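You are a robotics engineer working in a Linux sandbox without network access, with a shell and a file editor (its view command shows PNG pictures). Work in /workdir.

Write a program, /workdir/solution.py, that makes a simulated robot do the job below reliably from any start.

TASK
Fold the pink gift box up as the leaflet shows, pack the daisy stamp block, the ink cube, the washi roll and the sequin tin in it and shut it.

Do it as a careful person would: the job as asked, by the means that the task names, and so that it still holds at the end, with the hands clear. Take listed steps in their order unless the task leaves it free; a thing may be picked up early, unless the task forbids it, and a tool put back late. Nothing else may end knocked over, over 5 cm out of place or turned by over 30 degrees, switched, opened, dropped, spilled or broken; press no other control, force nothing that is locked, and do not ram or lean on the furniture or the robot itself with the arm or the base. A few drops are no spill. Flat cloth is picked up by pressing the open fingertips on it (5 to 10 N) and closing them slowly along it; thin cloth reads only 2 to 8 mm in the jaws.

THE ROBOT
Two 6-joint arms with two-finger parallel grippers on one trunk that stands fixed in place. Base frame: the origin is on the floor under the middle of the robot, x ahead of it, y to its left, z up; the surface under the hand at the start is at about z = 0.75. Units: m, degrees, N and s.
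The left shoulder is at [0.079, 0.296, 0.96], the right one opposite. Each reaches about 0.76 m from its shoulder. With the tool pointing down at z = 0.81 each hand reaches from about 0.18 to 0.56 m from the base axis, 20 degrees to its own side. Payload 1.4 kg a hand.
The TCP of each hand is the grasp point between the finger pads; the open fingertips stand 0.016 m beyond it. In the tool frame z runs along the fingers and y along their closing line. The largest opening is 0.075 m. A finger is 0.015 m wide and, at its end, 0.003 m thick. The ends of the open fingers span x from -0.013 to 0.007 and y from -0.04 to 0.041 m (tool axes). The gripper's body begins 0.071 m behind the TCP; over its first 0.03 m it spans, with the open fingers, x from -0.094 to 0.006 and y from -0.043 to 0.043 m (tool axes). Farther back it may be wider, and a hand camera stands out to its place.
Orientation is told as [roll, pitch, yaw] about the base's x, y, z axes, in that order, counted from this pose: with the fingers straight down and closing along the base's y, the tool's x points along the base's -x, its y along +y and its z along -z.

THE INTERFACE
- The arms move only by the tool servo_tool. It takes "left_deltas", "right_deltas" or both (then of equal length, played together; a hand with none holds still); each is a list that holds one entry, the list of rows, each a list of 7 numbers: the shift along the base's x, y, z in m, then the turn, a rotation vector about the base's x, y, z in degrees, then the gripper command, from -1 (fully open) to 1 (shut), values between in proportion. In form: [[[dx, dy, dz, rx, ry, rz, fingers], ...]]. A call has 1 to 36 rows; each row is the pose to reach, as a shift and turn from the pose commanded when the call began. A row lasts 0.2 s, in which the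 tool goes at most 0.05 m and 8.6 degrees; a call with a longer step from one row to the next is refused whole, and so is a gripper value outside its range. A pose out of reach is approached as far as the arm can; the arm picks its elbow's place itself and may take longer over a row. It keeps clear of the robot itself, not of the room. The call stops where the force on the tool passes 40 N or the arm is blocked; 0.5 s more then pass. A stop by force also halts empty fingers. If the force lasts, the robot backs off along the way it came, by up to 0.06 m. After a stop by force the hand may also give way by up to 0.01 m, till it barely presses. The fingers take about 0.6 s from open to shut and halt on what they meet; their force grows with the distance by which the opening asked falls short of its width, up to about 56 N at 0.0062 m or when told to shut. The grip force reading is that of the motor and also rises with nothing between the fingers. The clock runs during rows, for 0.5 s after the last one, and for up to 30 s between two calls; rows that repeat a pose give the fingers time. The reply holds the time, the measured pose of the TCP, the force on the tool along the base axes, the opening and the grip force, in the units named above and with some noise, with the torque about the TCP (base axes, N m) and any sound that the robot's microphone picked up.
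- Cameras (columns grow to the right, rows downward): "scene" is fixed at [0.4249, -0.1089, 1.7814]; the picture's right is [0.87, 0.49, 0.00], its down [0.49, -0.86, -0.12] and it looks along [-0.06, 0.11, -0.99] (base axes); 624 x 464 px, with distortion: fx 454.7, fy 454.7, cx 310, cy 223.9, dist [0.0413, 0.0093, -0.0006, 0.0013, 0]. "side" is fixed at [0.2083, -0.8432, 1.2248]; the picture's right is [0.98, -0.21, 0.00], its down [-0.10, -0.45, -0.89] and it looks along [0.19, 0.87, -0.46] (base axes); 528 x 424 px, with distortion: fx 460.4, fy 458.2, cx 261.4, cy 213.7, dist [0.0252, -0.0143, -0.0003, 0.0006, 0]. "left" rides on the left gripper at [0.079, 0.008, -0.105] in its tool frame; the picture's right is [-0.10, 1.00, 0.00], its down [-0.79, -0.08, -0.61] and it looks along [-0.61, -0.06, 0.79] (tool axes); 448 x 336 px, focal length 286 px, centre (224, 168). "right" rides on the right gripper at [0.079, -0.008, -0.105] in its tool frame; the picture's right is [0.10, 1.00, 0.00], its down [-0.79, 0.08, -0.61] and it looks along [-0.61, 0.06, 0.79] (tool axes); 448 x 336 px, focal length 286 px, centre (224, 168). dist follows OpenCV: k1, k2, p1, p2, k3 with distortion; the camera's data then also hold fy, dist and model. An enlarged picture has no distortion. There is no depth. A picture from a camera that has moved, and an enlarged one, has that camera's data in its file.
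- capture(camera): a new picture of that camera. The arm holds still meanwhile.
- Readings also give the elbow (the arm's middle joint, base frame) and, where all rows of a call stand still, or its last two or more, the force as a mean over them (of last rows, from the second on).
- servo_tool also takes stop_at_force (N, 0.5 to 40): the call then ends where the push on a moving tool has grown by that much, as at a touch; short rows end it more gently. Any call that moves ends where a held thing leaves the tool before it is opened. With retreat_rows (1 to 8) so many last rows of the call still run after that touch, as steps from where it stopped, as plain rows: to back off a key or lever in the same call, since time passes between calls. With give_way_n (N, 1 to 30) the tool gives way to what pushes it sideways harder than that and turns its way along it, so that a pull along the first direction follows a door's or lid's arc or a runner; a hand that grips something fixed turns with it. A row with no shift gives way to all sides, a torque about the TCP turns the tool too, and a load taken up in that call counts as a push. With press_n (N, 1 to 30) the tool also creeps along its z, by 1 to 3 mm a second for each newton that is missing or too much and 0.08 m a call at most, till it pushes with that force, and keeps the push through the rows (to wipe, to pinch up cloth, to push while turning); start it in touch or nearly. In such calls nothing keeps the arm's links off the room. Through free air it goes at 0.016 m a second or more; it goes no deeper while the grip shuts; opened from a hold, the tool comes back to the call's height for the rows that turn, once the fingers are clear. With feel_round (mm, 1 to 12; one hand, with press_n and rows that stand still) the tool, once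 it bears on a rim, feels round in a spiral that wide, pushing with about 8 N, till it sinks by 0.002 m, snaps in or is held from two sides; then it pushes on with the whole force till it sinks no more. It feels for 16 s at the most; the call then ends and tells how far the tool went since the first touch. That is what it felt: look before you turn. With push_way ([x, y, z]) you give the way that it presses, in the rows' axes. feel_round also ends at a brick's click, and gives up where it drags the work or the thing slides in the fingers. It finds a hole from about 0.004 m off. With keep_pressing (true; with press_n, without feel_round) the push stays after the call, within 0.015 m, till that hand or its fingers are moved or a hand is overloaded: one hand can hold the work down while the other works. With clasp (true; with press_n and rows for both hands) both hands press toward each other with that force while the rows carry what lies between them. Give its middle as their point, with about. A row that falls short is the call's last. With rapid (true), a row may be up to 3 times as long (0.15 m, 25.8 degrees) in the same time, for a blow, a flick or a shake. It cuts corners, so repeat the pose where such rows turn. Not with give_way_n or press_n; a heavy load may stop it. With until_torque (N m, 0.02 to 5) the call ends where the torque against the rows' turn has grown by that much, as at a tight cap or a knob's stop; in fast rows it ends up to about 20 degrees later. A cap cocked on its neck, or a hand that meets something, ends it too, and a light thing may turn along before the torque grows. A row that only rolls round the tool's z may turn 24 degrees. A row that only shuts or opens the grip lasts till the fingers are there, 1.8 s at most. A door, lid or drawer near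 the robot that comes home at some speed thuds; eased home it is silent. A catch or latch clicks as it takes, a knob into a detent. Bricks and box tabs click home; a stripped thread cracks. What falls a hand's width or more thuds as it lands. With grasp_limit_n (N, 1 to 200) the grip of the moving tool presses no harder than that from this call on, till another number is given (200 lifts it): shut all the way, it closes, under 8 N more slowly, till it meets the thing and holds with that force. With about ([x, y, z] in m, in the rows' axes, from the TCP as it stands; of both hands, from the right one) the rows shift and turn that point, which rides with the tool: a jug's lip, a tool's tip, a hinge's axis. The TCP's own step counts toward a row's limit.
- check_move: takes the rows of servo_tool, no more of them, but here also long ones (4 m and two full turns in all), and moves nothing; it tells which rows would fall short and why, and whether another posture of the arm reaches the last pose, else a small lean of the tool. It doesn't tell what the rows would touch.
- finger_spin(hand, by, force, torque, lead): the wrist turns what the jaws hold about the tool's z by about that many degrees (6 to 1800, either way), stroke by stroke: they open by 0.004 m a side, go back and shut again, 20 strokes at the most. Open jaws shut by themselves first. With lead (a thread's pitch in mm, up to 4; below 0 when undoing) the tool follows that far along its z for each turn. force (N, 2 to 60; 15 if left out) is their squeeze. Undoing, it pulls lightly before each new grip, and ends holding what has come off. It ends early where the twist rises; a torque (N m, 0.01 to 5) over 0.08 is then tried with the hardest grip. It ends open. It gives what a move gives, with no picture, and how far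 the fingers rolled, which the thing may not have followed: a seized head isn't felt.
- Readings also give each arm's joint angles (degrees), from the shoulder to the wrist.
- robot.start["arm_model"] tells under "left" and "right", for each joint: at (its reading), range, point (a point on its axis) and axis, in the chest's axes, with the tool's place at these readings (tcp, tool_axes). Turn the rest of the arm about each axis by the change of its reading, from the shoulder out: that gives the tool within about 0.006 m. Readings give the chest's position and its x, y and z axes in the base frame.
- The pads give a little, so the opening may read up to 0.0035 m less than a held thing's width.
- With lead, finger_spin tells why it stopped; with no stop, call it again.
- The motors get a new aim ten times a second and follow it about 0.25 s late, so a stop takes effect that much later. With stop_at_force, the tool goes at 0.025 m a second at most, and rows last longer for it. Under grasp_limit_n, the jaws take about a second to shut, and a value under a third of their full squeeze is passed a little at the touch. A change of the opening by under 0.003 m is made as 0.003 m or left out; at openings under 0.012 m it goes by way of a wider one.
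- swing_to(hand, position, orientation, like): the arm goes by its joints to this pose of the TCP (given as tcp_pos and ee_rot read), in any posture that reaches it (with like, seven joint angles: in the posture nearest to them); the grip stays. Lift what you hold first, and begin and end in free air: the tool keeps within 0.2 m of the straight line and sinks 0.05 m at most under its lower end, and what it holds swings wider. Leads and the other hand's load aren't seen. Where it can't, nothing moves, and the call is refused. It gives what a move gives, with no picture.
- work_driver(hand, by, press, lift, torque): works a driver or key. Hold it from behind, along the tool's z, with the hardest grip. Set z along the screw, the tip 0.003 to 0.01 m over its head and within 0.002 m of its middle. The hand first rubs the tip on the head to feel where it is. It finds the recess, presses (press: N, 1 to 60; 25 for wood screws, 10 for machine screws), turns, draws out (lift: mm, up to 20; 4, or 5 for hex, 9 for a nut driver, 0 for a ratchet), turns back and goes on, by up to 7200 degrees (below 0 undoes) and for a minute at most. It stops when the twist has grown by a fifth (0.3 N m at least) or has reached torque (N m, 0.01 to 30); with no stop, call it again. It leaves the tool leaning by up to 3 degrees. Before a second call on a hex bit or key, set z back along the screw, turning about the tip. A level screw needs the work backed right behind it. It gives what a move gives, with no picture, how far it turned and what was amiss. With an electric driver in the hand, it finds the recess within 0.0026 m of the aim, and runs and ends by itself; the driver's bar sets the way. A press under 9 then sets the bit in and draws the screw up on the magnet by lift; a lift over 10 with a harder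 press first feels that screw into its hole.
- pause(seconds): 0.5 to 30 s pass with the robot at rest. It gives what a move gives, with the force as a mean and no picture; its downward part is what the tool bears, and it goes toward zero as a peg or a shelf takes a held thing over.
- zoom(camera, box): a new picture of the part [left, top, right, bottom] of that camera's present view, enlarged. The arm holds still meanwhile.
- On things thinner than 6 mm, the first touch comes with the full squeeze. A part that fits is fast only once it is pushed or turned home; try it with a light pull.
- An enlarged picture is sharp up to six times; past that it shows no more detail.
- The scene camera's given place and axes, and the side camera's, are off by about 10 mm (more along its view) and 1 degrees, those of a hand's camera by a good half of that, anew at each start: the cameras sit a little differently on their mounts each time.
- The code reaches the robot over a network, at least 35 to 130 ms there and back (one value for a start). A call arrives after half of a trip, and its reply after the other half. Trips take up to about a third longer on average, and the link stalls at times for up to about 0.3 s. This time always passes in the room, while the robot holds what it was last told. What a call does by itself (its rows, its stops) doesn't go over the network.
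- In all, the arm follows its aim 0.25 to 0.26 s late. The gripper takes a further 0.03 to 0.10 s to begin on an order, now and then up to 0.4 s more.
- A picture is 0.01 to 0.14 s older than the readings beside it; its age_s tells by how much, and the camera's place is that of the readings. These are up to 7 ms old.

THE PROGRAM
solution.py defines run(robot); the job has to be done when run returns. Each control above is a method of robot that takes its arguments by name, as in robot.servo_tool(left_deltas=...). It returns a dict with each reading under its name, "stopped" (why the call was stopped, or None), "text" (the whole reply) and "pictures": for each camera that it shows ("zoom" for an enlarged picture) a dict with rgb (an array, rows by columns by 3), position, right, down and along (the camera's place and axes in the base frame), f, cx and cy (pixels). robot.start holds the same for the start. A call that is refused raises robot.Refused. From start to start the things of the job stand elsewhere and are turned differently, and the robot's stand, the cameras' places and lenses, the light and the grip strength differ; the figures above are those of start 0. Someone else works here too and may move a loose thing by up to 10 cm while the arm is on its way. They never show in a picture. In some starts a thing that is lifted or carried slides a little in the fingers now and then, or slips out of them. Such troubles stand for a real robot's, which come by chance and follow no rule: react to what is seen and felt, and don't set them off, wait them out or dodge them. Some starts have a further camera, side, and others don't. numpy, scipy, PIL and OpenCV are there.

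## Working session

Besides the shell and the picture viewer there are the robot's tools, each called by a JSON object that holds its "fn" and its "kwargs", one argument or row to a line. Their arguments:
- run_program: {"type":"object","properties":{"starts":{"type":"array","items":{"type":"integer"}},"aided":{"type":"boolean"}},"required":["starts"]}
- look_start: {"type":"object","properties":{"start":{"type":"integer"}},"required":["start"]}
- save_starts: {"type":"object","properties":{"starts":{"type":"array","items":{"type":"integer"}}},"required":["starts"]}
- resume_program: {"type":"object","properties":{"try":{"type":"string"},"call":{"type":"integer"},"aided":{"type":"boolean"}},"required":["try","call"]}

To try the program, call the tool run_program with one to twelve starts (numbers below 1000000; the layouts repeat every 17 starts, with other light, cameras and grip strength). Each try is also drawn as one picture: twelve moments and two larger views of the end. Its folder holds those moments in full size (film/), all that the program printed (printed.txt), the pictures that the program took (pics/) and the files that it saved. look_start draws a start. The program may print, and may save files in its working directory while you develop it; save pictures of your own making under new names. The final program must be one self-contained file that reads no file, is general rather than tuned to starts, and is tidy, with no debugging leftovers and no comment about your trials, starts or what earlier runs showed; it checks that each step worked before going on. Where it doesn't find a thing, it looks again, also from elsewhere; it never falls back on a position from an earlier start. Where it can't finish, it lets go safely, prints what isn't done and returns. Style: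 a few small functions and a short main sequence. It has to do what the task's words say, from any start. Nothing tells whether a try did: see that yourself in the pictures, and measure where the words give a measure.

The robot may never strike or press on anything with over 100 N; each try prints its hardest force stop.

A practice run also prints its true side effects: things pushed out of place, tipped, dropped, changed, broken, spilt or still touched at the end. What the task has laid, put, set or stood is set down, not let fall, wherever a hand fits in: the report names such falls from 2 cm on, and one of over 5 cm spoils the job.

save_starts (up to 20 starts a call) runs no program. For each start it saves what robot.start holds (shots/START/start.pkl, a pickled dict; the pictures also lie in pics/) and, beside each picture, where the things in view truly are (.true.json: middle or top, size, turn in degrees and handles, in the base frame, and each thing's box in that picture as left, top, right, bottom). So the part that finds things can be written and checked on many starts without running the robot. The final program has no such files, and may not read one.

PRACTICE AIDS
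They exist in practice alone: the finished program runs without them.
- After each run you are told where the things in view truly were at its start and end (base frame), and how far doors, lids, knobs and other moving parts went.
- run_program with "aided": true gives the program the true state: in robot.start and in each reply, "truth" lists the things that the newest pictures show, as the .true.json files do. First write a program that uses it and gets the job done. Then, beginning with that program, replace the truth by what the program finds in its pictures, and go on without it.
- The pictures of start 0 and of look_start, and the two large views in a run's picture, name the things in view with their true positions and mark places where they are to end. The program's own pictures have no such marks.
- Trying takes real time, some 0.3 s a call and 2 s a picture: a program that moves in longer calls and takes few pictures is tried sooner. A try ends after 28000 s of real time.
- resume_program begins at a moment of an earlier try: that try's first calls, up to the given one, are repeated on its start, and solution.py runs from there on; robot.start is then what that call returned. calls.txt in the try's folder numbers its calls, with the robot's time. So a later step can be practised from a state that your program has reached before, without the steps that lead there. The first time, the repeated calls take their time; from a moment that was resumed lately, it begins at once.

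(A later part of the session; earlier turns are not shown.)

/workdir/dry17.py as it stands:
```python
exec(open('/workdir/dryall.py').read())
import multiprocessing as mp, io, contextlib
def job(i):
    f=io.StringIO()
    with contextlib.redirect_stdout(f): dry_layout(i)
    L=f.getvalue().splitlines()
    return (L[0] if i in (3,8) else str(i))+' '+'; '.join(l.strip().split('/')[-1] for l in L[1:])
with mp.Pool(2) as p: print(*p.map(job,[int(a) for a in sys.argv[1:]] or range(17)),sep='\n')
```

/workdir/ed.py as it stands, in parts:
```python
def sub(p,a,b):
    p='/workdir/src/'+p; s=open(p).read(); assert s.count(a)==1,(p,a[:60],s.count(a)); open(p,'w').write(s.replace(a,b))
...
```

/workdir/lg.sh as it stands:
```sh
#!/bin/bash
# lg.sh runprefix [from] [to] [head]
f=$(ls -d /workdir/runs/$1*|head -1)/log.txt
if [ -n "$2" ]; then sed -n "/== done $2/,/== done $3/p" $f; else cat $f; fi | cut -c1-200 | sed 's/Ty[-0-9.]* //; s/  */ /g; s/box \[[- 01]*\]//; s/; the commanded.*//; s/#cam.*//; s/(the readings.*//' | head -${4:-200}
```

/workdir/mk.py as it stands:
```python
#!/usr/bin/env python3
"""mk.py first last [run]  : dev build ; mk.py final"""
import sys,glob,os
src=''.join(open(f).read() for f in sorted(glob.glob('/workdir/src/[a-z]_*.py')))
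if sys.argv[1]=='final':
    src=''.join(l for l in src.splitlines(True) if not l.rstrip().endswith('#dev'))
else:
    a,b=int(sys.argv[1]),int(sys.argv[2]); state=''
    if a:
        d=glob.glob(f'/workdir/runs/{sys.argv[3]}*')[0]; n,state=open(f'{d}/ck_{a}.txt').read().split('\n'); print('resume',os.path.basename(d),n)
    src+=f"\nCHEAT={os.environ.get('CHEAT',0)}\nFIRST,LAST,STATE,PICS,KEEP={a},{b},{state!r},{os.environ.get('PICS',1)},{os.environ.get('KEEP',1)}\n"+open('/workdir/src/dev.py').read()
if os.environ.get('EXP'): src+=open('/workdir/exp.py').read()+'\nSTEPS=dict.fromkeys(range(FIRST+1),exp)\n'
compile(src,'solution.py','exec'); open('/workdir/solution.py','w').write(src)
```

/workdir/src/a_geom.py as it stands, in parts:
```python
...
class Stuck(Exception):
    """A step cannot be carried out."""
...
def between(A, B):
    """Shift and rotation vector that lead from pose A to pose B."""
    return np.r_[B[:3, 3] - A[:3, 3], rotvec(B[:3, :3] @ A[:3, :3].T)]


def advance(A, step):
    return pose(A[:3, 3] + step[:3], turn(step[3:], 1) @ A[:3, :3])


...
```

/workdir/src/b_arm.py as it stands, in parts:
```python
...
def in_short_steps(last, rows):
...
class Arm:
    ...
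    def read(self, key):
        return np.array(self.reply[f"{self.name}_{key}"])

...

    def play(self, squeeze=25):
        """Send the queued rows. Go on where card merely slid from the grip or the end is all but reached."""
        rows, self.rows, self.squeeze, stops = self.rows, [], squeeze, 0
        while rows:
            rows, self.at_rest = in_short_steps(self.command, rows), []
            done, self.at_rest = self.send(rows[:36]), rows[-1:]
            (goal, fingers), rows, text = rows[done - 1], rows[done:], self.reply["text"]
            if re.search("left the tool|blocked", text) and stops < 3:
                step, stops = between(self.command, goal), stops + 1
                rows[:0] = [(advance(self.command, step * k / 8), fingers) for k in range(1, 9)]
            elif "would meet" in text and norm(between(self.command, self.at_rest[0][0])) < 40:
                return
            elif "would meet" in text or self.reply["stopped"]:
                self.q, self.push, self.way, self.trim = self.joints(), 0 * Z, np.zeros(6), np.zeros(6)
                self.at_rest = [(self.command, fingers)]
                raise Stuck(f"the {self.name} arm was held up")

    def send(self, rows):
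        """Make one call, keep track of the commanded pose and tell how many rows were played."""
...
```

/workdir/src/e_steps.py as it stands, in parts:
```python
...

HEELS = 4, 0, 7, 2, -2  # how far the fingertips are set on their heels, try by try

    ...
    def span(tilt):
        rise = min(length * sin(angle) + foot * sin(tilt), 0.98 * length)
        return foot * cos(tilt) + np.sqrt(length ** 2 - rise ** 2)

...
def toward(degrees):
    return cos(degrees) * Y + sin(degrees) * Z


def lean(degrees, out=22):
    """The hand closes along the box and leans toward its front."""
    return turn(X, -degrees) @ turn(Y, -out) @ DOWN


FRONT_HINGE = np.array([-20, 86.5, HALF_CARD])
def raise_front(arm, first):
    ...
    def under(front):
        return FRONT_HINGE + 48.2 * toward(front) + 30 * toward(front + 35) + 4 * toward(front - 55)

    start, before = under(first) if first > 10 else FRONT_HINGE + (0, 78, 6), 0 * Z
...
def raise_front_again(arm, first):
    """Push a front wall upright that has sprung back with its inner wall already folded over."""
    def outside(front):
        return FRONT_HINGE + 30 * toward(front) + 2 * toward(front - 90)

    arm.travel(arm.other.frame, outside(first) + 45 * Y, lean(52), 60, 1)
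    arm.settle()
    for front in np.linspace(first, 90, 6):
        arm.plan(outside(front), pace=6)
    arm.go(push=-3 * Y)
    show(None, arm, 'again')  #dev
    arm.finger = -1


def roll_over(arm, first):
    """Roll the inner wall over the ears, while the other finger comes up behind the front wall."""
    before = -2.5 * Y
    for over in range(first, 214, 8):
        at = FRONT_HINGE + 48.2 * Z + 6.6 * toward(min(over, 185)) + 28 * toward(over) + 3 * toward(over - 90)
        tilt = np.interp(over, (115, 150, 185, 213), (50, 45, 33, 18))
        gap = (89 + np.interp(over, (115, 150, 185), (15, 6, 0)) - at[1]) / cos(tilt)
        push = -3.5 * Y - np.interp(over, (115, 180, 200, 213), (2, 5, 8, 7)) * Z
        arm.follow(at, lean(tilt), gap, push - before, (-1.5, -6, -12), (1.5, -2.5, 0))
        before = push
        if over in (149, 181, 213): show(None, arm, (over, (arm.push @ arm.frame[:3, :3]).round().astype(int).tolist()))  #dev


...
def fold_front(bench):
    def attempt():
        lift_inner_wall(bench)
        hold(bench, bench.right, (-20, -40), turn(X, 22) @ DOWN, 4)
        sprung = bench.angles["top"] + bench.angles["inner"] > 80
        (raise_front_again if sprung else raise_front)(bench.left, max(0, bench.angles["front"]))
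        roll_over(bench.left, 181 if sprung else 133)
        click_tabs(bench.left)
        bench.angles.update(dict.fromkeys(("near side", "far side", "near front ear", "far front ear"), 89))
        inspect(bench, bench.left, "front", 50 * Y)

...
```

```bash
cd /workdir && grep -E "^(under|0 l|45 l|90 l|\(149)" runs/106_start20/log.txt | head -5 | cut -c1-170; awk '/^[0-9]+ (left|right)/{n=$1; h=$2} /^ \[\[/{g=$NF} /^ \[[-0-9.]+, /{if (h=="left" && n>=345 && n<=361) print n, g, $0}' runs/106_start20/rows.txt | cut -c1-130; grep -n "^.*blocked" runs/106_start27/rows.txt | head -2
```

```text
under l [-17 183   2] e [ 3 18 -6] F [-3  7  2] Ty-0.0 o0/27 box [0 0 0 0 0] inner:2
0 l [-14 161  24] e [ 6 -1  9] F [0 3 0] Ty0.0 o0/26 box [0 0 0 0 0] front:8 inner:11 top:37
45 l [-26 126  63] e [-6 -4 -1] F [ 0  3 -2] Ty0.0 o0/26 box [0 0 0 0 0] ffe:82 fs:84 front:49 inner:8 top:33
90 l [-14  74  86] e [ 6  2 10] F [-5  6  7] Ty0.0 o49/0 box [0 0 0 0 0] ffe:86 front:71 inner:3 nfe:87 top:22
(149, [0, -4, -10]) l [-15  50  90] e [ 5 -9 20] F [-2  5 15] Ty0.0 o52/0 box [0 0 0 0 0] ffe:92 front:91 nfe:92
345 ]  [0.4257, -0.0224, 0.7754] [-44.1, -16.0, 3.3] [29.3, 45.0, 0.0, 106.4, -9.5, 61.4, 36.2] [0.1, 0.3, 0.7]
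346 ]]  [0.4307, -0.0219, 0.7762] [-44.6, -17.3, 3.4] [29.0, 45.1, 0.0, 106.4, -10.6, 61.4, 35.6] [-1.0, 0.6, 2.0]
347 ]]  [0.4316, -0.0246, 0.7788] [-44.8, -17.8, 3.1] [29.2, 45.0, 0.0, 105.9, -10.5, 61.3, 35.4] [-0.8, 0.1, -1.1]
348 ]]  [0.4294, -0.0241, 0.7772] [-44.4, -17.2, 2.9] [29.3, 45.0, 0.0, 105.9, -9.9, 61.3, 35.5] [-1.0, 1.5, 1.2]
349 ]  [0.4292, -0.0379, 0.7721] [-42.3, -16.9, 4.6] [31.6, 46.1, 0.0, 104.1, -9.1, 65.4, 38.5] [-1.8, 7.2, 2.1]
350 ]  [0.4265, -0.0623, 0.7974] [-45.5, -17.8, 3.8] [33.7, 44.3, 0.0, 102.4, -8.9, 64.3, 40.1] [0.3, 3.2, 0.3]
351 ]  [0.4257, -0.0644, 0.802] [-48.7, -17.5, 4.4] [33.3, 44.2, 0.0, 103.8, -12.5, 61.8, 41.5] [3.9, 2.8, -1.6]
352 ]  [0.4195, -0.0671, 0.8069] [-50.8, -15.5, 4.7] [33.2, 43.9, 0.0, 104.8, -13.7, 59.5, 43.3] [3.3, 1.3, -2.3]
353 ]  [0.4145, -0.073, 0.8167] [-54.1, -13.8, 5.0] [33.2, 43.4, 0.0, 105.7, -16.0, 56.7, 46.0] [3.9, 0.8, -2.3]
354 ]  [0.408, -0.0867, 0.832] [-55.0, -13.6, 3.9] [34.7, 42.1, 0.0, 104.5, -14.5, 56.2, 46.9] [1.0, 1.9, -2.0]
355 ]  [0.407, -0.0908, 0.8355] [-54.8, -13.0, 4.2] [35.3, 41.8, 0.0, 103.8, -13.4, 56.8, 47.8] [0.1, 2.7, -1.5]
356 0.9]  [0.4081, -0.0956, 0.8381] [-54.5, -13.2, 4.5] [35.9, 41.9, 0.0, 102.7, -12.6, 57.7, 48.3] [-1.6, 4.0, 0.6]
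357 0.6]  [0.4103, -0.1023, 0.8406] [-54.3, -13.7, 5.6] [36.7, 41.9, 0.0, 101.9, -12.6, 59.4, 49.3] [-1.4, 3.9, 0.6]
358 0.3]  [0.4101, -0.1141, 0.8429] [-54.9, -14.7, 5.8] [38.0, 42.5, 0.0, 100.8, -13.6, 60.6, 50.1] [-1.1, 3.7, 2.3]
359 0.1]  [0.4104, -0.1233, 0.8423] [-55.5, -15.1, 6.0] [38.9, 43.6, 0.0, 99.7, -14.7, 61.3, 50.9] [-1.9, 3.9, 2.7]
360 -0.2]  [0.4099, -0.1267, 0.8364] [-54.8, -14.8, 6.3] [39.4, 44.6, 0.0, 99.0, -14.5, 62.2, 51.4] [-4.1, 6.5, 6.8]
361 -0.3]  [0.4071, -0.1357, 0.8374] [-51.6, -16.1, 4.9] [41.1, 44.6, 0.0, 95.8, -9.3, 65.1, 49.6] [-0.6, 4.4, 9.0]
2452:334 right 720.1 stopped in row 7 (right hand): the arm was blocked (hand on something outside); the commanded pose is now the measured one 
3921:521 right 1133.9 stopped in row 6 (right hand): the arm was blocked (hand on something outside); the commanded pose is now the measured one 
```

```bash
cd /workdir && awk '/^[0-9]+ (left|right)/{p=($1>=520 && $1<=522)} p' runs/106_start27/rows.txt | cut -c1-130; n=$(grep -n "blocked" runs/106_start27/log.txt | wc -l); echo $n; grep -c blocked runs/106_start*/log.txt | tr '\n' ' ' | sed 's/runs.106_start//g; s/.log.txt//g'; grep -E "calib|errors" runs/106_start27/log.txt | cut -c1-250 | head -3
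```

```text
520 right 1131.6 None 
 [[-0.1  0.  -3.  -0.  -0.   0.  -1. ]] 
 [0.263, -0.3568, 0.7677] [-3.2, 7.4, -89.6] [-29.8, 20.1, 0.0, 139.2, 27.3, 85.2, 59.3] [-1.8, -1.1, 7.7]
521 right 1133.9 stopped in row 6 (right hand): the arm was blocked (hand on something outside); the commanded pose is now the mea
 [[ -3.5  -2.3   0.7  -0.8   1.   -0.2  -1. ]
 [ -9.5  -3.7  -3.2  -1.7   2.4  -0.   -1. ]
 [-15.6  -5.1  -6.8  -2.6   3.8   0.3  -1. ]
 [-21.8  -6.5 -10.3  -3.5   5.3   0.5  -1. ]
 [-28.   -7.9 -13.6  -4.3   6.7   0.8  -1. ]
 [-34.3  -9.3 -16.6  -5.2   8.1   1.2  -1. ]] 
 [0.2621, -0.3568, 0.7675] [-3.4, 7.4, -89.6] [-29.8, 20.1, 0.0, 139.2, 27.4, 85.3, 59.3] [-2.4, -1.9, 5.8]
522 left 1134.7 None 
 [[-0.1  2.7  1.7  0.5 -0.2  0.2 -1. ]] 
 [0.24, 0.5207, 0.9931] [0.7, -3.7, 49.3] [-50.2, 9.0, 0.0, 91.3, 75.9, 90.7, -0.9] [1.0, -1.0, -0.1]
57
17:0 18:0 19:0 20:0 21:0 22:0 25:0 27:57 31:0 32:0 37:1 42:0 
```

```bash
cd /workdir && python3 - <<'E'
exec(open('/workdir/ed.py').read())
f='e_steps.py'
sub(f,"HEELS = 4, 0, 7, 2, -2 ","HEELS = 0, 0, -2, 4, 2 ")
sub(f,'''        return FRONT_HINGE + 48.2 * toward(front) + 30 * toward(front + 35) + 4 * toward(front - 55)
''','''        lever = np.interp(front, (27, 63), (30, 23))
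        return FRONT_HINGE + 48.2 * toward(front) + lever * toward(front + 35) + 4 * toward(front - 55)
''')
sub(f,"FRONT_HINGE + 30 * toward(front) + 2 * toward(front - 90)","FRONT_HINGE + 36 * toward(front) + 2 * toward(front - 90)")
sub(f,"outside(first) + 45 * Y, lean(52), 60, 1)","outside(first) + 45 * Y, lean(52), 38, 1)")
sub(f,'''        sprung = bench.angles["top"] + bench.angles["inner"] > 80
''','''        sprung = bench.angles["front"] > 30 and bench.angles["top"] + bench.angles["inner"] > 45
''')
sub(f,"181 if sprung else 133","149 if sprung else 133")
sub(f,'''        if over in (149, 181, 213)''','''        if globals().get('ABORT') and over == ABORT[0]: ABORT.pop(0); raise Stuck('test')  #dev
        if over in (149, 181, 213)''')
f='b_arm.py'
span(f,'    def play(self','            elif "would meet" in text and','''    def play(self, squeeze=25):
        """Send the queued rows. Go on where card merely slid from the grip, or a wanted push was taken for a block."""
        rows, self.rows, self.squeeze, stops, at_once = self.rows, [], squeeze, 0, 36
        while rows:
            rows, self.at_rest = in_short_steps(self.command, rows), []
            done, self.at_rest = self.send(rows[:at_once]), rows[-1:]
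            (goal, fingers), rows, text = rows[done - 1], rows[done:], self.reply["text"]
            if ("left the tool" in text or "blocked" in text and self.push.any()) and stops < 8:
                n, at_once = (16, 2) if "blocked" in text else (8, 36)
                step, stops = between(self.command, goal), stops + 1
                rows[:0] = [(advance(self.command, step * (k + 1) / n), fingers) for k in range(n)]
''')
E
cat > exp.py <<'E'
ABORT = [181, 213]
def exp(b): fold_front(b)
E
sed -n 1,40p src/d_eye.py | grep -n -A8 STATES; EXP=1 PICS=0 ./mk.py 3 3 106_start20
```

```text
resume 106_start20 320
```

{"fn": "resume_program", "kwargs": {
  "try": "106_start20",
  "call": 320,
  "aided": true
}}

```text
start 20: the program ran to its end; ended at 1010 s after 146 calls; force stops 1, the hardest at 40 N; side effects: none; picture: runs/107_start20/film.png
truly, at the start (base frame, m): pink gift box middle [0.552, -0.21, 0.751], turned 159.0 degrees; daisy stamp block middle [0.492, 0.154, 0.768], turned -45.0 degrees; pink gift box inside top [0.551, -0.211, 0.753], turned 159.0 degrees; ink cube middle [0.544, 0.093, 0.768], turned -55.0 degrees; washi roll middle [0.424, 0.095, 0.768], turned 131.0 degrees; sequin tin middle [0.476, 0.034, 0.767], turned -39.0 degrees; pink gift box right side middle [0.439, -0.167, 0.751], turned to 0.0 degrees (shut 90.0, open 0.0); pink gift box right back ear middle [0.4, -0.27, 0.751], turned to 0.0 degrees (shut 90.0, open 0.0); pink gift box right front ear middle [0.48, -0.062, 0.751], turned to -0.0 degrees (shut 90.0, open 0.0); pink gift box right lid wing middle [0.37, -0.375, 0.751], turned to 0.0 degrees (shut 90.0, open 0.0); pink gift box back wall middle [0.513, -0.313, 0.751], turned to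 -0.0 degrees (shut 90.0, open 0.0); pink gift box front wall middle [0.592, -0.106, 0.751], turned to -0.0 degrees (shut 90.0, open 0.0); order board middle [0.484, 0.094, 0.754], turned -49.0 degrees; pink gift box wall top middle [0.601, -0.081, 0.751], turned to -0.0 degrees (shut 90.0, open 0.0); pink gift box inner wall middle [0.611, -0.056, 0.751], turned to 0.0 degrees (shut 90.0, open 0.0); pink gift box lid middle [0.475, -0.412, 0.751], turned to 0.0 degrees (shut 90.0, open 0.0)
truly, at the end (base frame, m): pink gift box middle [0.4, -0.216, 0.751], turned 170.0 degrees; daisy stamp block middle [0.492, 0.154, 0.768], turned -45.0 degrees; pink gift box inside top [0.399, -0.217, 0.753], turned 170.0 degrees; ink cube middle [0.544, 0.093, 0.768], turned -55.0 degrees; washi roll middle [0.424, 0.095, 0.768], turned 131.0 degrees; sequin tin middle [0.476, 0.034, 0.767], turned -39.0 degrees; pink gift box lid flap middle [0.342, -0.528, 0.752], turned to 0.0 degrees (shut 90.0, open 0.0); pink gift box right lid wing middle [0.251, -0.411, 0.752], turned to -0.0 degrees (shut 90.0, open 0.0); pink gift box lid middle [0.36, -0.428, 0.752], turned to -0.1 degrees (shut 90.0, open 0.0); pink gift box right back ear middle [0.315, -0.286, 0.776], turned to 88.1 degrees (shut 90.0, open 0.0); pink gift box left lid wing middle [0.468, -0.452, 0.752], turned to 0.1 degrees (shut 90.0, open 0.0); pink gift box back wall middle [0.379, -0.325, 0.752], turned to 0.0 degrees (shut 90.0, open 0.0); pink gift box left back ear middle [0.453, -0.312, 0.776], turned to 86.4 degrees (shut 90.0, open 0.0); pink gift box right side middle [0.304, -0.198, 0.776], turned to 88.7 degrees (shut 90.0, open 0.0); pink gift box left side middle [0.495, -0.233, 0.776], turned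 to 88.7 degrees (shut 90.0, open 0.0)
truly, parts that move: pink gift box right side turns from 90 (shut) to 0 (open) degrees: 0 at the start, 0 to 144.7 on the way, 88.7 at the end; pink gift box right back ear turns from 90 (shut) to 0 (open) degrees: 0 at the start, -24.2 to 148.7 on the way, 88.1 at the end; pink gift box right front ear turns from 90 (shut) to 0 (open) degrees: -0 at the start, -24.2 to 144.5 on the way, 89.6 at the end; pink gift box right lid wing turns from 90 (shut) to 0 (open) degrees: 0 at the start, 0 to 0 on the way, -0 at the end; pink gift box back wall turns from 90 (shut) to 0 (open) degrees: -0 at the start, -0.1 to 0.1 on the way, 0 at the end; pink gift box front wall turns from 90 (shut) to 0 (open) degrees: -0 at the start, -0.1 to 90.7 on the way, 89.5 at the end; pink gift box wall top turns from 90 (shut) to 0 (open) degrees: -0 at the start, -0 to 98.4 on the way, 80.7 at the end; pink gift box inner wall turns from 90 (shut) to 0 (open) degrees: 0 at the start, 0 to 108.3 on the way, 98.3 at the end
```

```bash
cd /workdir && ./lg.sh 107 | grep -v -E "^(clamp|begun|TEXT..stopped|low|hold)" | cut -c1-125 | head -48
```

```text
roll r [ 4 -23 1] e [-7 -1 4] F [ 0 -1 28] o53/3 box [0 2 1 0 0] inner:14 top:43
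 look#1 [ 416. -229.] -11.3 sc 451 off [0 0 1 0 0] top 17(17.4) 
under l [-19 182 -1] e [ 1 18 -9] F [-4 5 2] o0/31  inner:1
0 l [-15 161 24] e [ 5 -1 8] F [0 3 0] o0/31  front:8 inner:10 top:38
45 l [-26 126 62] e [-6 -3 1] F [-1 2 -2] o0/32  front:49 inner:8 top:34
90 l [-17 73 75] e [ 3 -3 4] F [-2 2 3] o50/0  ffe:89 fs:86 front:87 inner:7 nfe:89 top:31
(149, [-1, -3, -4]) l [-18 60 68] e [ 2 2 -2] F [0 4 4] o53/0  ffe:92 front:91 inner:11 nfe:92 top:44
MISHAP the front wall did not lock | test ['roll_over']
 look#2 [ 417. -229.] -11.4 sc 339 off [-1 0 0 0 0] front 59(?) top 52(?) inner 8(?) 
again l [-17 92 36] e [ 3 3 -1] F [-2 4 1] o37/1  ffe:91 front:90 nfe:92 top:43
(149, [0, -4, -3]) l [-18 55 71] e [ 2 -4 1] F [2 3 1] o52/0  inner:5 top:51
(181, [-1, -2, -4]) l [-19 52 55] e [1 0 2] F [-1 5 6] o47/1  ffe:94 fs:87 inner:10 nfe:94 top:70
MISHAP the front wall did not lock | test ['roll_over']
 look#3 [ 417. -228.] -11.4 sc 417 off [-1 0 0 0 0] front 54(?) top 53(?) inner 7(?) 
again l [-18 93 33] e [ 2 5 -4] F [-2 4 1] o37/1  ffe:89 front:88 nfe:89
(149, [0, -5, -3]) l [-20 56 66] e [ 0 -2 -4] F [1 2 0] o52/1  top:58
(181, [0, -3, -2]) l [-24 53 51] e [-4 1 -1] F [-3 4 3] o46/0  ffe:94 front:91 inner:11 nfe:95 ns:87 top:74
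(213, [1, -3, -3]) l [-21 55 36] e [-1 0 -1] F [-5 5 4] o36/2  ffe:93 fs:90 inner:19 nfe:93 ns:90 top:98
upright l [-16 85 30] e [ 4 -3 6] F [-3 3 5] o29/2  ffe:91 inner:40 nfe:91
TEXT ['stopped in row 5 (left hand): the force on the tool passed its limit at 40 N 
MISHAP the front wall did not lock | the left arm was held up ['click_tabs', 'go', 'play']
 look#4 [ 413. -219.] -9.9 sc 404 off [-1 0 0 1 0] front 52(?) top 48(?) inner 44(?) 
again l [-21 94 32] e [-1 5 -6] F [1 5 1] o37/1  ffe:90 front:88 nfe:90
(149, [0, -5, -3]) l [-22 56 63] e [-2 -2 -7] F [1 2 0] o53/0  top:56
(181, [0, -3, -1]) l [-24 55 48] e [-4 3 -4] F [-4 6 1] o47/1  inner:32 top:61
(213, [2, -5, -3]) l [-22 57 36] e [-2 2 -1] F [-5 7 4] o34/3  ffe:94 front:91 inner:45 nfe:94 ns:88 top:75
upright l [-16 86 26] e [ 4 -2 2] F [-3 4 4] o30/1  ffe:90 fs:90 front:89 inner:48 nfe:90 ns:90 top:96
squeezed l [-18 85 8] e [ 2 -3 0] F [ 3 -3 4] o10/24  fs:89 front:90 inner:108 ns:88 top:70
TEXT ['heard: click, click']
gripped l [-17 88 35] e [3 0 5] F [ 3 -3 2] o9/26  inner:100 top:81
drawn l [-18 87 28] e [ 2 -1 18] F [-1 1 31] o9/26  
 look#5 [ 414. -219.] -9.9 sc 515 off [ 0 -1 0 1 0] front 89(?) top 82(?) inner 97(?) 
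== done 3 exp call 466 sim 1010 real 838
```

```bash
cd /workdir; PICS=0 ./mk.py 0 7; python3 - 0 < dry17.py 2>&1 | tail -3 | cut -c1-200; PICS=0 ./mk.py 0 7
```

```text
0 sweep_ear:far front ear ik 1
```

{"fn": "run_program", "kwargs": {
  "starts": [27,34,35,36,37,38,39,40,41,42,43,45],
  "aided": true
}}

```text
start 27: the program ran to its end; ended at 1620 s after 786 calls; force stops 1, the hardest at 48 N; side effects: none; picture: runs/108_start27/film.png
truly, at the start (base frame, m): pink gift box middle [0.477, -0.131, 0.751], turned 176.0 degrees; daisy stamp block middle [0.346, 0.18, 0.768], turned 109.0 degrees; pink gift box inside top [0.477, -0.133, 0.753], turned 176.0 degrees; ink cube middle [0.326, 0.258, 0.768], turned 99.0 degrees; washi roll middle [0.433, 0.203, 0.768], turned -75.0 degrees; sequin tin middle [0.413, 0.281, 0.767], turned 115.0 degrees; pink gift box right front ear middle [0.365, -0.011, 0.751], turned to -0.0 degrees (shut 90.0, open 0.0); pink gift box right side middle [0.357, -0.123, 0.751], turned to 0.0 degrees (shut 90.0, open 0.0); order board middle [0.38, 0.231, 0.754], turned 105.0 degrees; pink gift box right back ear middle [0.349, -0.233, 0.751], turned to 0.0 degrees (shut 90.0, open 0.0); pink gift box front wall middle [0.485, -0.021, 0.751], turned to -0.0 degrees (shut 90.0, open 0.0); pink gift box wall top middle [0.487, 0.006, 0.751], turned to -0.0 degrees (shut 90.0, open 0.0); pink gift box inner wall middle [0.489, 0.033, 0.751], turned to 0.0 degrees (shut 90.0, open 0.0); pink gift box back wall middle [0.469, -0.242, 0.751], turned to -0.0 degrees (shut 90.0, open 0.0); pink gift box right lid wing middle [0.351, -0.342, 0.751], turned to 0.0 degrees (shut 90.0, open 0.0); pink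 gift box left front ear middle [0.605, -0.028, 0.751], turned to -0.0 degrees (shut 90.0, open 0.0)
truly, at the end (base frame, m): pink gift box middle [0.371, -0.14, 0.751], turned -179.0 degrees; daisy stamp block middle [0.336, -0.166, 0.763], turned 92.0 degrees; pink gift box inside top [0.371, -0.142, 0.753], turned -179.0 degrees; ink cube middle [0.415, -0.161, 0.763], turned 15.0 degrees; washi roll middle [0.333, -0.105, 0.763], turned -134.0 degrees; sequin tin middle [0.412, -0.1, 0.762], turned 36.0 degrees; order board middle [0.381, 0.23, 0.754], turned 105.0 degrees; pink gift box right back ear middle [0.303, -0.225, 0.776], turned to 89.4 degrees (shut 90.0, open 0.0); pink gift box back wall middle [0.373, -0.228, 0.776], turned to 87.5 degrees (shut 90.0, open 0.0); pink gift box left back ear middle [0.442, -0.222, 0.775], turned to 89.4 degrees (shut 90.0, open 0.0)
truly, parts that move: pink gift box right front ear turns from 90 (shut) to 0 (open) degrees: -0 at the start, -20.9 to 142.8 on the way, 89.6 at the end; pink gift box right side turns from 90 (shut) to 0 (open) degrees: 0 at the start, 0 to 143.5 on the way, 89.6 at the end; pink gift box right back ear turns from 90 (shut) to 0 (open) degrees: 0 at the start, -20.9 to 150.6 on the way, 89.4 at the end; pink gift box front wall turns from 90 (shut) to 0 (open) degrees: -0 at the start, -0.1 to 91.1 on the way, 89.4 at the end; pink gift box wall top turns from 90 (shut) to 0 (open) degrees: -0 at the start, -0.1 to 98.1 on the way, 92.1 at the end; pink gift box inner wall turns from 90 (shut) to 0 (open) degrees: 0 at the start, -1.3 to 108.8 on the way, 87.1 at the end; pink gift box back wall turns from 90 (shut) to 0 (open) degrees: -0 at the start, -0.2 to 90.5 on the way,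 87.5 at the end; pink gift box right lid wing turns from 90 (shut) to 0 (open) degrees: 0 at the start, 0 to 152.7 on the way, 91.1 at the end

start 34: the program ran to its end; ended at 1492 s after 678 calls; force stops 0; side effects: none; picture: runs/108_start34/film.png
truly, at the start (base frame, m): pink gift box middle [0.388, -0.09, 0.751], turned 160.0 degrees; daisy stamp block middle [0.505, 0.271, 0.768], turned -105.0 degrees; pink gift box inside top [0.387, -0.091, 0.753], turned 160.0 degrees; ink cube middle [0.478, 0.195, 0.768], turned -115.0 degrees; washi roll middle [0.42, 0.301, 0.768], turned 70.0 degrees; sequin tin middle [0.393, 0.225, 0.767], turned -99.0 degrees; pink gift box right side middle [0.275, -0.048, 0.751], turned to 0.0 degrees (shut 90.0, open 0.0); pink gift box right front ear middle [0.314, 0.058, 0.751], turned to -0.0 degrees (shut 90.0, open 0.0); pink gift box right back ear middle [0.236, -0.151, 0.751], turned to 0.0 degrees (shut 90.0, open 0.0); pink gift box front wall middle [0.426, 0.014, 0.751], turned to -0.0 degrees (shut 90.0, open 0.0); pink gift box wall top middle [0.436, 0.04, 0.751], turned to -0.0 degrees (shut 90.0, open 0.0); pink gift box inner wall middle [0.445, 0.065, 0.751], turned to 0.0 degrees (shut 90.0, open 0.0); order board middle [0.449, 0.248, 0.754], turned -109.0 degrees; pink gift box back wall middle [0.349, -0.194, 0.751], turned to -0.0 degrees (shut 90.0, open 0.0); pink gift box right lid wing middle [0.207, -0.257, 0.751], turned to 0.0 degrees (shut 90.0, open 0.0); pink gift box left side middle [0.501, -0.132, 0.751], turned to 0.0 degrees (shut 90.0, open 0.0)
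truly, at the end (base frame, m): pink gift box middle [0.382, -0.132, 0.751], turned -179.0 degrees; daisy stamp block middle [0.343, -0.159, 0.763], turned -179.0 degrees; pink gift box inside top [0.382, -0.134, 0.753], turned -179.0 degrees; ink cube middle [0.421, -0.159, 0.763], turned -164.0 degrees; washi roll middle [0.342, -0.095, 0.763], turned 0.0 degrees; sequin tin middle [0.423, -0.102, 0.762], turned -167.0 degrees; pink gift box right back ear middle [0.314, -0.217, 0.776], turned to 89.4 degrees (shut 90.0, open 0.0); pink gift box back wall middle [0.383, -0.22, 0.776], turned to 87.7 degrees (shut 90.0, open 0.0); order board middle [0.451, 0.247, 0.754], turned -106.0 degrees; pink gift box left back ear middle [0.453, -0.215, 0.776], turned to 89.4 degrees (shut 90.0, open 0.0); pink gift box right lid wing middle [0.292, -0.138, 0.778], turned to 95.0 degrees (shut 90.0, open 0.0); pink gift box right side middle [0.285, -0.134, 0.776], turned to 89.6 degrees (shut 90.0, open 0.0)
truly, parts that move: pink gift box right side turns from 90 (shut) to 0 (open) degrees: 0 at the start, 0 to 145.5 on the way, 89.6 at the end; pink gift box right front ear turns from 90 (shut) to 0 (open) degrees: -0 at the start, -26.4 to 146.1 on the way, 89.6 at the end; pink gift box right back ear turns from 90 (shut) to 0 (open) degrees: 0 at the start, -26.4 to 146.8 on the way, 89.4 at the end; pink gift box front wall turns from 90 (shut) to 0 (open) degrees: -0 at the start, -0.1 to 90.8 on the way, 89.4 at the end; pink gift box wall top turns from 90 (shut) to 0 (open) degrees: -0 at the start, -0 to 98.4 on the way, 90.9 at the end; pink gift box inner wall turns from 90 (shut) to 0 (open) degrees: 0 at the start, 0 to 110.6 on the way, 88.2 at the end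; pink gift box back wall turns from 90 (shut) to 0 (open) degrees: -0 at the start, -0.1 to 90.5 on the way, 87.7 at the end; pink gift box right lid wing turns from 90 (shut) to 0 (open) degrees: 0 at the start, 0 to 159.2 on the way, 95 at the end

start 35: the program ran to its end; ended at 1386 s after 627 calls; force stops 1, the hardest at 42 N; side effects: none; picture: runs/108_start35/film.png
truly, at the start (base frame, m): pink gift box middle [0.393, -0.133, 0.751], turned -165.0 degrees; daisy stamp block middle [0.547, 0.223, 0.768], turned -144.0 degrees; pink gift box inside top [0.393, -0.135, 0.753], turned -165.0 degrees; ink cube middle [0.478, 0.181, 0.768], turned -154.0 degrees; washi roll middle [0.499, 0.299, 0.768], turned 32.0 degrees; sequin tin middle [0.431, 0.258, 0.767], turned -138.0 degrees; pink gift box right side middle [0.276, -0.164, 0.751], turned to 0.0 degrees (shut 90.0, open 0.0); pink gift box right front ear middle [0.247, -0.055, 0.751], turned to -0.0 degrees (shut 90.0, open 0.0); pink gift box front wall middle [0.364, -0.026, 0.751], turned to -0.0 degrees (shut 90.0, open 0.0); pink gift box wall top middle [0.357, 0.001, 0.751], turned to -0.0 degrees (shut 90.0, open 0.0); pink gift box inner wall middle [0.35, 0.027, 0.751], turned to 0.0 degrees (shut 90.0, open 0.0); pink gift box right back ear middle [0.305, -0.27, 0.751], turned to 0.0 degrees (shut 90.0, open 0.0); pink gift box back wall middle [0.421, -0.24, 0.751], turned to -0.0 degrees (shut 90.0, open 0.0); pink gift box left side middle [0.509, -0.102, 0.751], turned to 0.0 degrees (shut 90.0, open 0.0); pink gift box left front ear middle [0.48, 0.007, 0.751], turned to -0.0 degrees (shut 90.0, open 0.0); pink gift box left back ear middle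 [0.537, -0.208, 0.751], turned to 0.0 degrees (shut 90.0, open 0.0)
truly, at the end (base frame, m): pink gift box middle [0.375, -0.164, 0.751], turned 178.0 degrees; daisy stamp block middle [0.549, 0.22, 0.768], turned -143.0 degrees; pink gift box inside top [0.375, -0.166, 0.753], turned 178.0 degrees; ink cube middle [0.472, 0.177, 0.768], turned -157.0 degrees; washi roll middle [0.496, 0.293, 0.768], turned 29.0 degrees; sequin tin middle [0.426, 0.255, 0.767], turned -141.0 degrees; pink gift box lid flap middle [0.367, -0.426, 0.883], turned to 67.7 degrees (shut 90.0, open 0.0); pink gift box right lid wing middle [0.279, -0.351, 0.838], turned to 92.7 degrees (shut 90.0, open 0.0); pink gift box lid middle [0.369, -0.361, 0.821], turned to -0.3 degrees (shut 90.0, open 0.0); pink gift box left lid wing middle [0.461, -0.356, 0.838], turned to 92.9 degrees (shut 90.0, open 0.0); pink gift box right back ear middle [0.303, -0.246, 0.776], turned to 88.3 degrees (shut 90.0, open 0.0); pink gift box back wall middle [0.372, -0.271, 0.764], turned to 32.5 degrees (shut 90.0, open 0.0); pink gift box left back ear middle [0.443, -0.252, 0.776], turned to 85.6 degrees (shut 90.0, open 0.0); pink gift box right side middle [0.278, -0.162, 0.776], turned to 88.9 degrees (shut 90.0, open 0.0); order board middle [0.481, 0.233, 0.754], turned -152.0 degrees
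truly, parts that move: pink gift box right side turns from 90 (shut) to 0 (open) degrees: 0 at the start, 0 to 145 on the way, 88.9 at the end; pink gift box right front ear turns from 90 (shut) to 0 (open) degrees: -0 at the start, -24.9 to 146 on the way, 89.6 at the end; pink gift box front wall turns from 90 (shut) to 0 (open) degrees: -0 at the start, -0.1 to 91.7 on the way, 89.4 at the end; pink gift box wall top turns from 90 (shut) to 0 (open) degrees: -0 at the start, -0 to 97.5 on the way, 82.9 at the end; pink gift box inner wall turns from 90 (shut) to 0 (open) degrees: 0 at the start, -0.1 to 109.1 on the way, 96.1 at the end; pink gift box right back ear turns from 90 (shut) to 0 (open) degrees: 0 at the start, -24.9 to 148.3 on the way, 88.3 at the end; pink gift box back wall turns from 90 (shut) to 0 (open) degrees: -0 at the start, -0.4 to 75.7 on the way, 32.5 at the end; pink gift box left side turns from 90 (shut) to 0 (open) degrees: 0 at the start, 0 to 140.9 on the way, 89.3 at the end

start 36: the program ran to its end; ended at 1587 s after 706 calls; force stops 0; side effects: none; picture: runs/108_start36/film.png
truly, at the start (base frame, m): pink gift box middle [0.389, -0.09, 0.751], turned 149.0 degrees; daisy stamp block middle [0.49, 0.223, 0.768], turned -167.0 degrees; pink gift box inside top [0.388, -0.092, 0.753], turned 149.0 degrees; ink cube middle [0.411, 0.211, 0.768], turned -177.0 degrees; washi roll middle [0.476, 0.312, 0.768], turned 9.0 degrees; sequin tin middle [0.397, 0.3, 0.767], turned -161.0 degrees; pink gift box right side middle [0.286, -0.028, 0.751], turned to 0.0 degrees (shut 90.0, open 0.0); pink gift box right back ear middle [0.229, -0.122, 0.751], turned to 0.0 degrees (shut 90.0, open 0.0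); pink gift box right front ear middle [0.345, 0.068, 0.751], turned to -0.0 degrees (shut 90.0, open 0.0); pink gift box back wall middle [0.331, -0.185, 0.751], turned to -0.0 degrees (shut 90.0, open 0.0); pink gift box front wall middle [0.447, 0.004, 0.751], turned to -0.0 degrees (shut 90.0, open 0.0); pink gift box right lid wing middle [0.18, -0.22, 0.751], turned to 0.0 degrees (shut 90.0, open 0.0); pink gift box wall top middle [0.461, 0.028, 0.751], turned to -0.0 degrees (shut 90.0, open 0.0); pink gift box lid middle [0.276, -0.275, 0.751], turned to -0.0 degrees (shut 90.0, open 0.0); pink gift box inner wall middle [0.475, 0.051, 0.751], turned to -0.0 degrees (shut 90.0, open 0.0); pink gift box left side middle [0.492, -0.153, 0.751], turned to 0.0 degrees (shut 90.0, open 0.0)
truly, at the end (base frame, m): pink gift box middle [0.391, -0.15, 0.751], turned 179.0 degrees; daisy stamp block middle [0.345, -0.181, 0.763], turned 104.0 degrees; pink gift box inside top [0.391, -0.152, 0.753], turned 179.0 degrees; ink cube middle [0.424, -0.18, 0.763], turned 105.0 degrees; washi roll middle [0.349, -0.116, 0.763], turned -72.0 degrees; sequin tin middle [0.427, -0.124, 0.762], turned 131.0 degrees; pink gift box right back ear middle [0.32, -0.232, 0.776], turned to 89.4 degrees (shut 90.0, open 0.0); pink gift box back wall middle [0.389, -0.238, 0.776], turned to 87.5 degrees (shut 90.0, open 0.0); order board middle [0.444, 0.262, 0.754], turned -171.0 degrees; pink gift box left back ear middle [0.459, -0.235, 0.776], turned to 89.4 degrees (shut 90.0, open 0.0); pink gift box right lid wing middle [0.3, -0.153, 0.778], turned to 94.5 degrees (shut 90.0, open 0.0); pink gift box right side middle [0.294, -0.148, 0.776], turned to 89.6 degrees (shut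 90.0, open 0.0); pink gift box lid middle [0.391, -0.157, 0.797], turned to 94.5 degrees (shut 90.0, open 0.0)
truly, parts that move: pink gift box right side turns from 90 (shut) to 0 (open) degrees: 0 at the start, 0 to 145.6 on the way, 89.6 at the end; pink gift box right back ear turns from 90 (shut) to 0 (open) degrees: 0 at the start, -26.6 to 148.8 on the way, 89.4 at the end; pink gift box right front ear turns from 90 (shut) to 0 (open) degrees: -0 at the start, -26.7 to 144.7 on the way, 89.6 at the end; pink gift box back wall turns from 90 (shut) to 0 (open) degrees: -0 at the start, -0.1 to 90.5 on the way, 87.5 at the end; pink gift box front wall turns from 90 (shut) to 0 (open) degrees: -0 at the start, -0.1 to 91 on the way, 89.4 at the end; pink gift box right lid wing turns from 90 (shut) to 0 (open) degrees: 0 at the start, 0 to 158.5 on the way, 94.5 at the end; pink gift box wall top turns from 90 (shut) to 0 (open) degrees: -0 at the start, -0 to 98.2 on the way, 88.7 at the end; pink gift box lid turns from 90 (shut) to 0 (open) degrees: -0 at the start, -0.6 to 94.7 on the way, 94.5 at the end

start 37: the program ran to its end; ended at 1787 s after 797 calls; force stops 1, the hardest at 41 N; side effects: none; picture: runs/108_start37/film.png
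truly, at the start (base frame, m): pink gift box middle [0.552, -0.21, 0.751], turned 159.0 degrees; daisy stamp block middle [0.492, 0.154, 0.768], turned -45.0 degrees; pink gift box inside top [0.551, -0.212, 0.753], turned 159.0 degrees; ink cube middle [0.544, 0.093, 0.768], turned -55.0 degrees; washi roll middle [0.424, 0.095, 0.768], turned 131.0 degrees; sequin tin middle [0.476, 0.034, 0.767], turned -39.0 degrees; pink gift box right side middle [0.439, -0.167, 0.751], turned to 0.0 degrees (shut 90.0, open 0.0); pink gift box right back ear middle [0.4, -0.27, 0.751], turned to 0.0 degrees (shut 90.0, open 0.0); order board middle [0.484, 0.094, 0.754], turned -49.0 degrees; pink gift box right front ear middle [0.479, -0.062, 0.751], turned to -0.0 degrees (shut 90.0, open 0.0); pink gift box right lid wing middle [0.37, -0.375, 0.751], turned to 0.0 degrees (shut 90.0, open 0.0); pink gift box back wall middle [0.512, -0.313, 0.751], turned to -0.0 degrees (shut 90.0, open 0.0); pink gift box front wall middle [0.591, -0.106, 0.751], turned to -0.0 degrees (shut 90.0, open 0.0); pink gift box lid middle [0.475, -0.412, 0.751], turned to 0.0 degrees (shut 90.0, open 0.0); pink gift box wall top middle [0.601, -0.081, 0.751], turned to -0.0 degrees (shut 90.0, open 0.0); pink gift box inner wall middle [0.611, -0.056, 0.751], turned to 0.0 degrees (shut 90.0, open 0.0)
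truly, at the end (base frame, m): pink gift box middle [0.42, -0.143, 0.751], turned -178.0 degrees; daisy stamp block middle [0.379, -0.186, 0.763], turned -89.0 degrees; pink gift box inside top [0.42, -0.145, 0.753], turned -178.0 degrees; ink cube middle [0.461, -0.173, 0.763], turned -59.0 degrees; washi roll middle [0.381, -0.125, 0.763], turned 85.0 degrees; sequin tin middle [0.463, -0.126, 0.762], turned -71.0 degrees; pink gift box right back ear middle [0.353, -0.229, 0.776], turned to 89.4 degrees (shut 90.0, open 0.0); pink gift box back wall middle [0.422, -0.231, 0.776], turned to 87.5 degrees (shut 90.0, open 0.0); pink gift box right lid wing middle [0.329, -0.151, 0.777], turned to 92.4 degrees (shut 90.0, open 0.0); pink gift box right side middle [0.323, -0.146, 0.776], turned to 89.7 degrees (shut 90.0, open 0.0); pink gift box left back ear middle [0.491, -0.225, 0.775], turned to 89.5 degrees (shut 90.0, open 0.0); pink gift box lid middle [0.42, -0.15, 0.796], turned to 94.8 degrees (shut 90.0, open 0.0)
truly, parts that move: pink gift box right side turns from 90 (shut) to 0 (open) degrees: 0 at the start, 0 to 142 on the way, 89.7 at the end; pink gift box right back ear turns from 90 (shut) to 0 (open) degrees: 0 at the start, -16.7 to 147.3 on the way, 89.4 at the end; pink gift box right front ear turns from 90 (shut) to 0 (open) degrees: -0 at the start, -16.7 to 144.2 on the way, 89.6 at the end; pink gift box right lid wing turns from 90 (shut) to 0 (open) degrees: 0 at the start, 0 to 154.8 on the way, 92.4 at the end; pink gift box back wall turns from 90 (shut) to 0 (open) degrees: -0 at the start, -0.1 to 90.5 on the way, 87.5 at the end; pink gift box front wall turns from 90 (shut) to 0 (open) degrees: -0 at the start, -0.1 to 93.9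 on the way, 89.4 at the end; pink gift box lid turns from 90 (shut) to 0 (open) degrees: 0 at the start, -0.4 to 94.8 on the way, 94.8 at the end; pink gift box wall top turns from 90 (shut) to 0 (open) degrees: -0 at the start, -0 to 98 on the way, 89.4 at the end

start 38: the program ran to its end; ended at 1853 s after 881 calls; force stops 1, the hardest at 42 N; side effects: none; picture: runs/108_start38/film.png
truly, at the start (base frame, m): pink gift box middle [0.431, -0.19, 0.751], turned 141.0 degrees; daisy stamp block middle [0.361, 0.151, 0.768], turned 20.0 degrees; pink gift box inside top [0.43, -0.191, 0.753], turned 141.0 degrees; ink cube middle [0.438, 0.173, 0.768], turned 10.0 degrees; washi roll middle [0.386, 0.065, 0.768], turned -164.0 degrees; sequin tin middle [0.463, 0.087, 0.767], turned 26.0 degrees; pink gift box right side middle [0.338, -0.113, 0.751], turned to 0.0 degrees (shut 90.0, open 0.0); pink gift box right back ear middle [0.268, -0.198, 0.751], turned to 0.0 degrees (shut 90.0, open 0.0); order board middle [0.412, 0.119, 0.754], turned 16.0 degrees; pink gift box right front ear middle [0.41, -0.026, 0.751], turned to -0.0 degrees (shut 90.0, open 0.0); pink gift box back wall middle [0.361, -0.275, 0.751], turned to -0.0 degrees (shut 90.0, open 0.0); pink gift box front wall middle [0.502, -0.104, 0.751], turned to -0.0 degrees (shut 90.0, open 0.0); pink gift box right lid wing middle [0.206, -0.289, 0.751], turned to 0.0 degrees (shut 90.0, open 0.0); pink gift box wall top middle [0.519, -0.083, 0.751], turned to -0.0 degrees (shut 90.0, open 0.0); pink gift box inner wall middle [0.536, -0.062, 0.751], turned to -0.0 degrees (shut 90.0, open 0.0); pink gift box lid middle [0.294, -0.357, 0.751], turned to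 -0.0 degrees (shut 90.0, open 0.0)
truly, at the end (base frame, m): pink gift box middle [0.38, -0.131, 0.752], turned -177.0 degrees; daisy stamp block middle [0.339, -0.162, 0.763], turned 3.0 degrees; pink gift box inside top [0.38, -0.133, 0.753], turned -177.0 degrees; ink cube middle [0.421, -0.158, 0.763], turned -72.0 degrees; washi roll middle [0.338, -0.104, 0.763], turned 158.0 degrees; sequin tin middle [0.419, -0.104, 0.763], turned -26.0 degrees; pink gift box right back ear middle [0.285, -0.195, 0.778], turned to 155.5 degrees (shut 90.0, open 0.0); pink gift box back wall middle [0.384, -0.219, 0.776], turned to 86.9 degrees (shut 90.0, open 0.0); pink gift box right lid wing middle [0.27, -0.141, 0.805], turned to 9.4 degrees (shut 90.0, open 0.0); pink gift box left back ear middle [0.454, -0.212, 0.776], turned to 89.4 degrees (shut 90.0, open 0.0)
truly, parts that move: pink gift box right side turns from 90 (shut) to 0 (open) degrees: 0 at the start, 0 to 143.3 on the way, 61.9 at the end; pink gift box right back ear turns from 90 (shut) to 0 (open) degrees: 0 at the start, -20.4 to 162.2 on the way, 155.5 at the end; pink gift box right front ear turns from 90 (shut) to 0 (open) degrees: -0 at the start, -20.4 to -0 on the way, -8.5 at the end; pink gift box back wall turns from 90 (shut) to 0 (open) degrees: -0 at the start, -0.2 to 91.5 on the way, 86.9 at the end; pink gift box front wall turns from 90 (shut) to 0 (open) degrees: -0 at the start, -0.1 to 90.7 on the way, 89.4 at the end; pink gift box right lid wing turns from 90 (shut) to 0 (open) degrees: 0 at the start, -7.9 to 154.8 on the way, 9.4 at the end; pink gift box wall top turns from 90 (shut) to 0 (open) degrees: -0 at the start, -0 to 94 on the way, 82.4 at the end; pink gift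 box inner wall turns from 90 (shut) to 0 (open) degrees: -0 at the start, -0 to 109.2 on the way, 96.7 at the end

start 39: the program ran to its end; ended at 1635 s after 702 calls; force stops 0; side effects: none; picture: runs/108_start39/film.png
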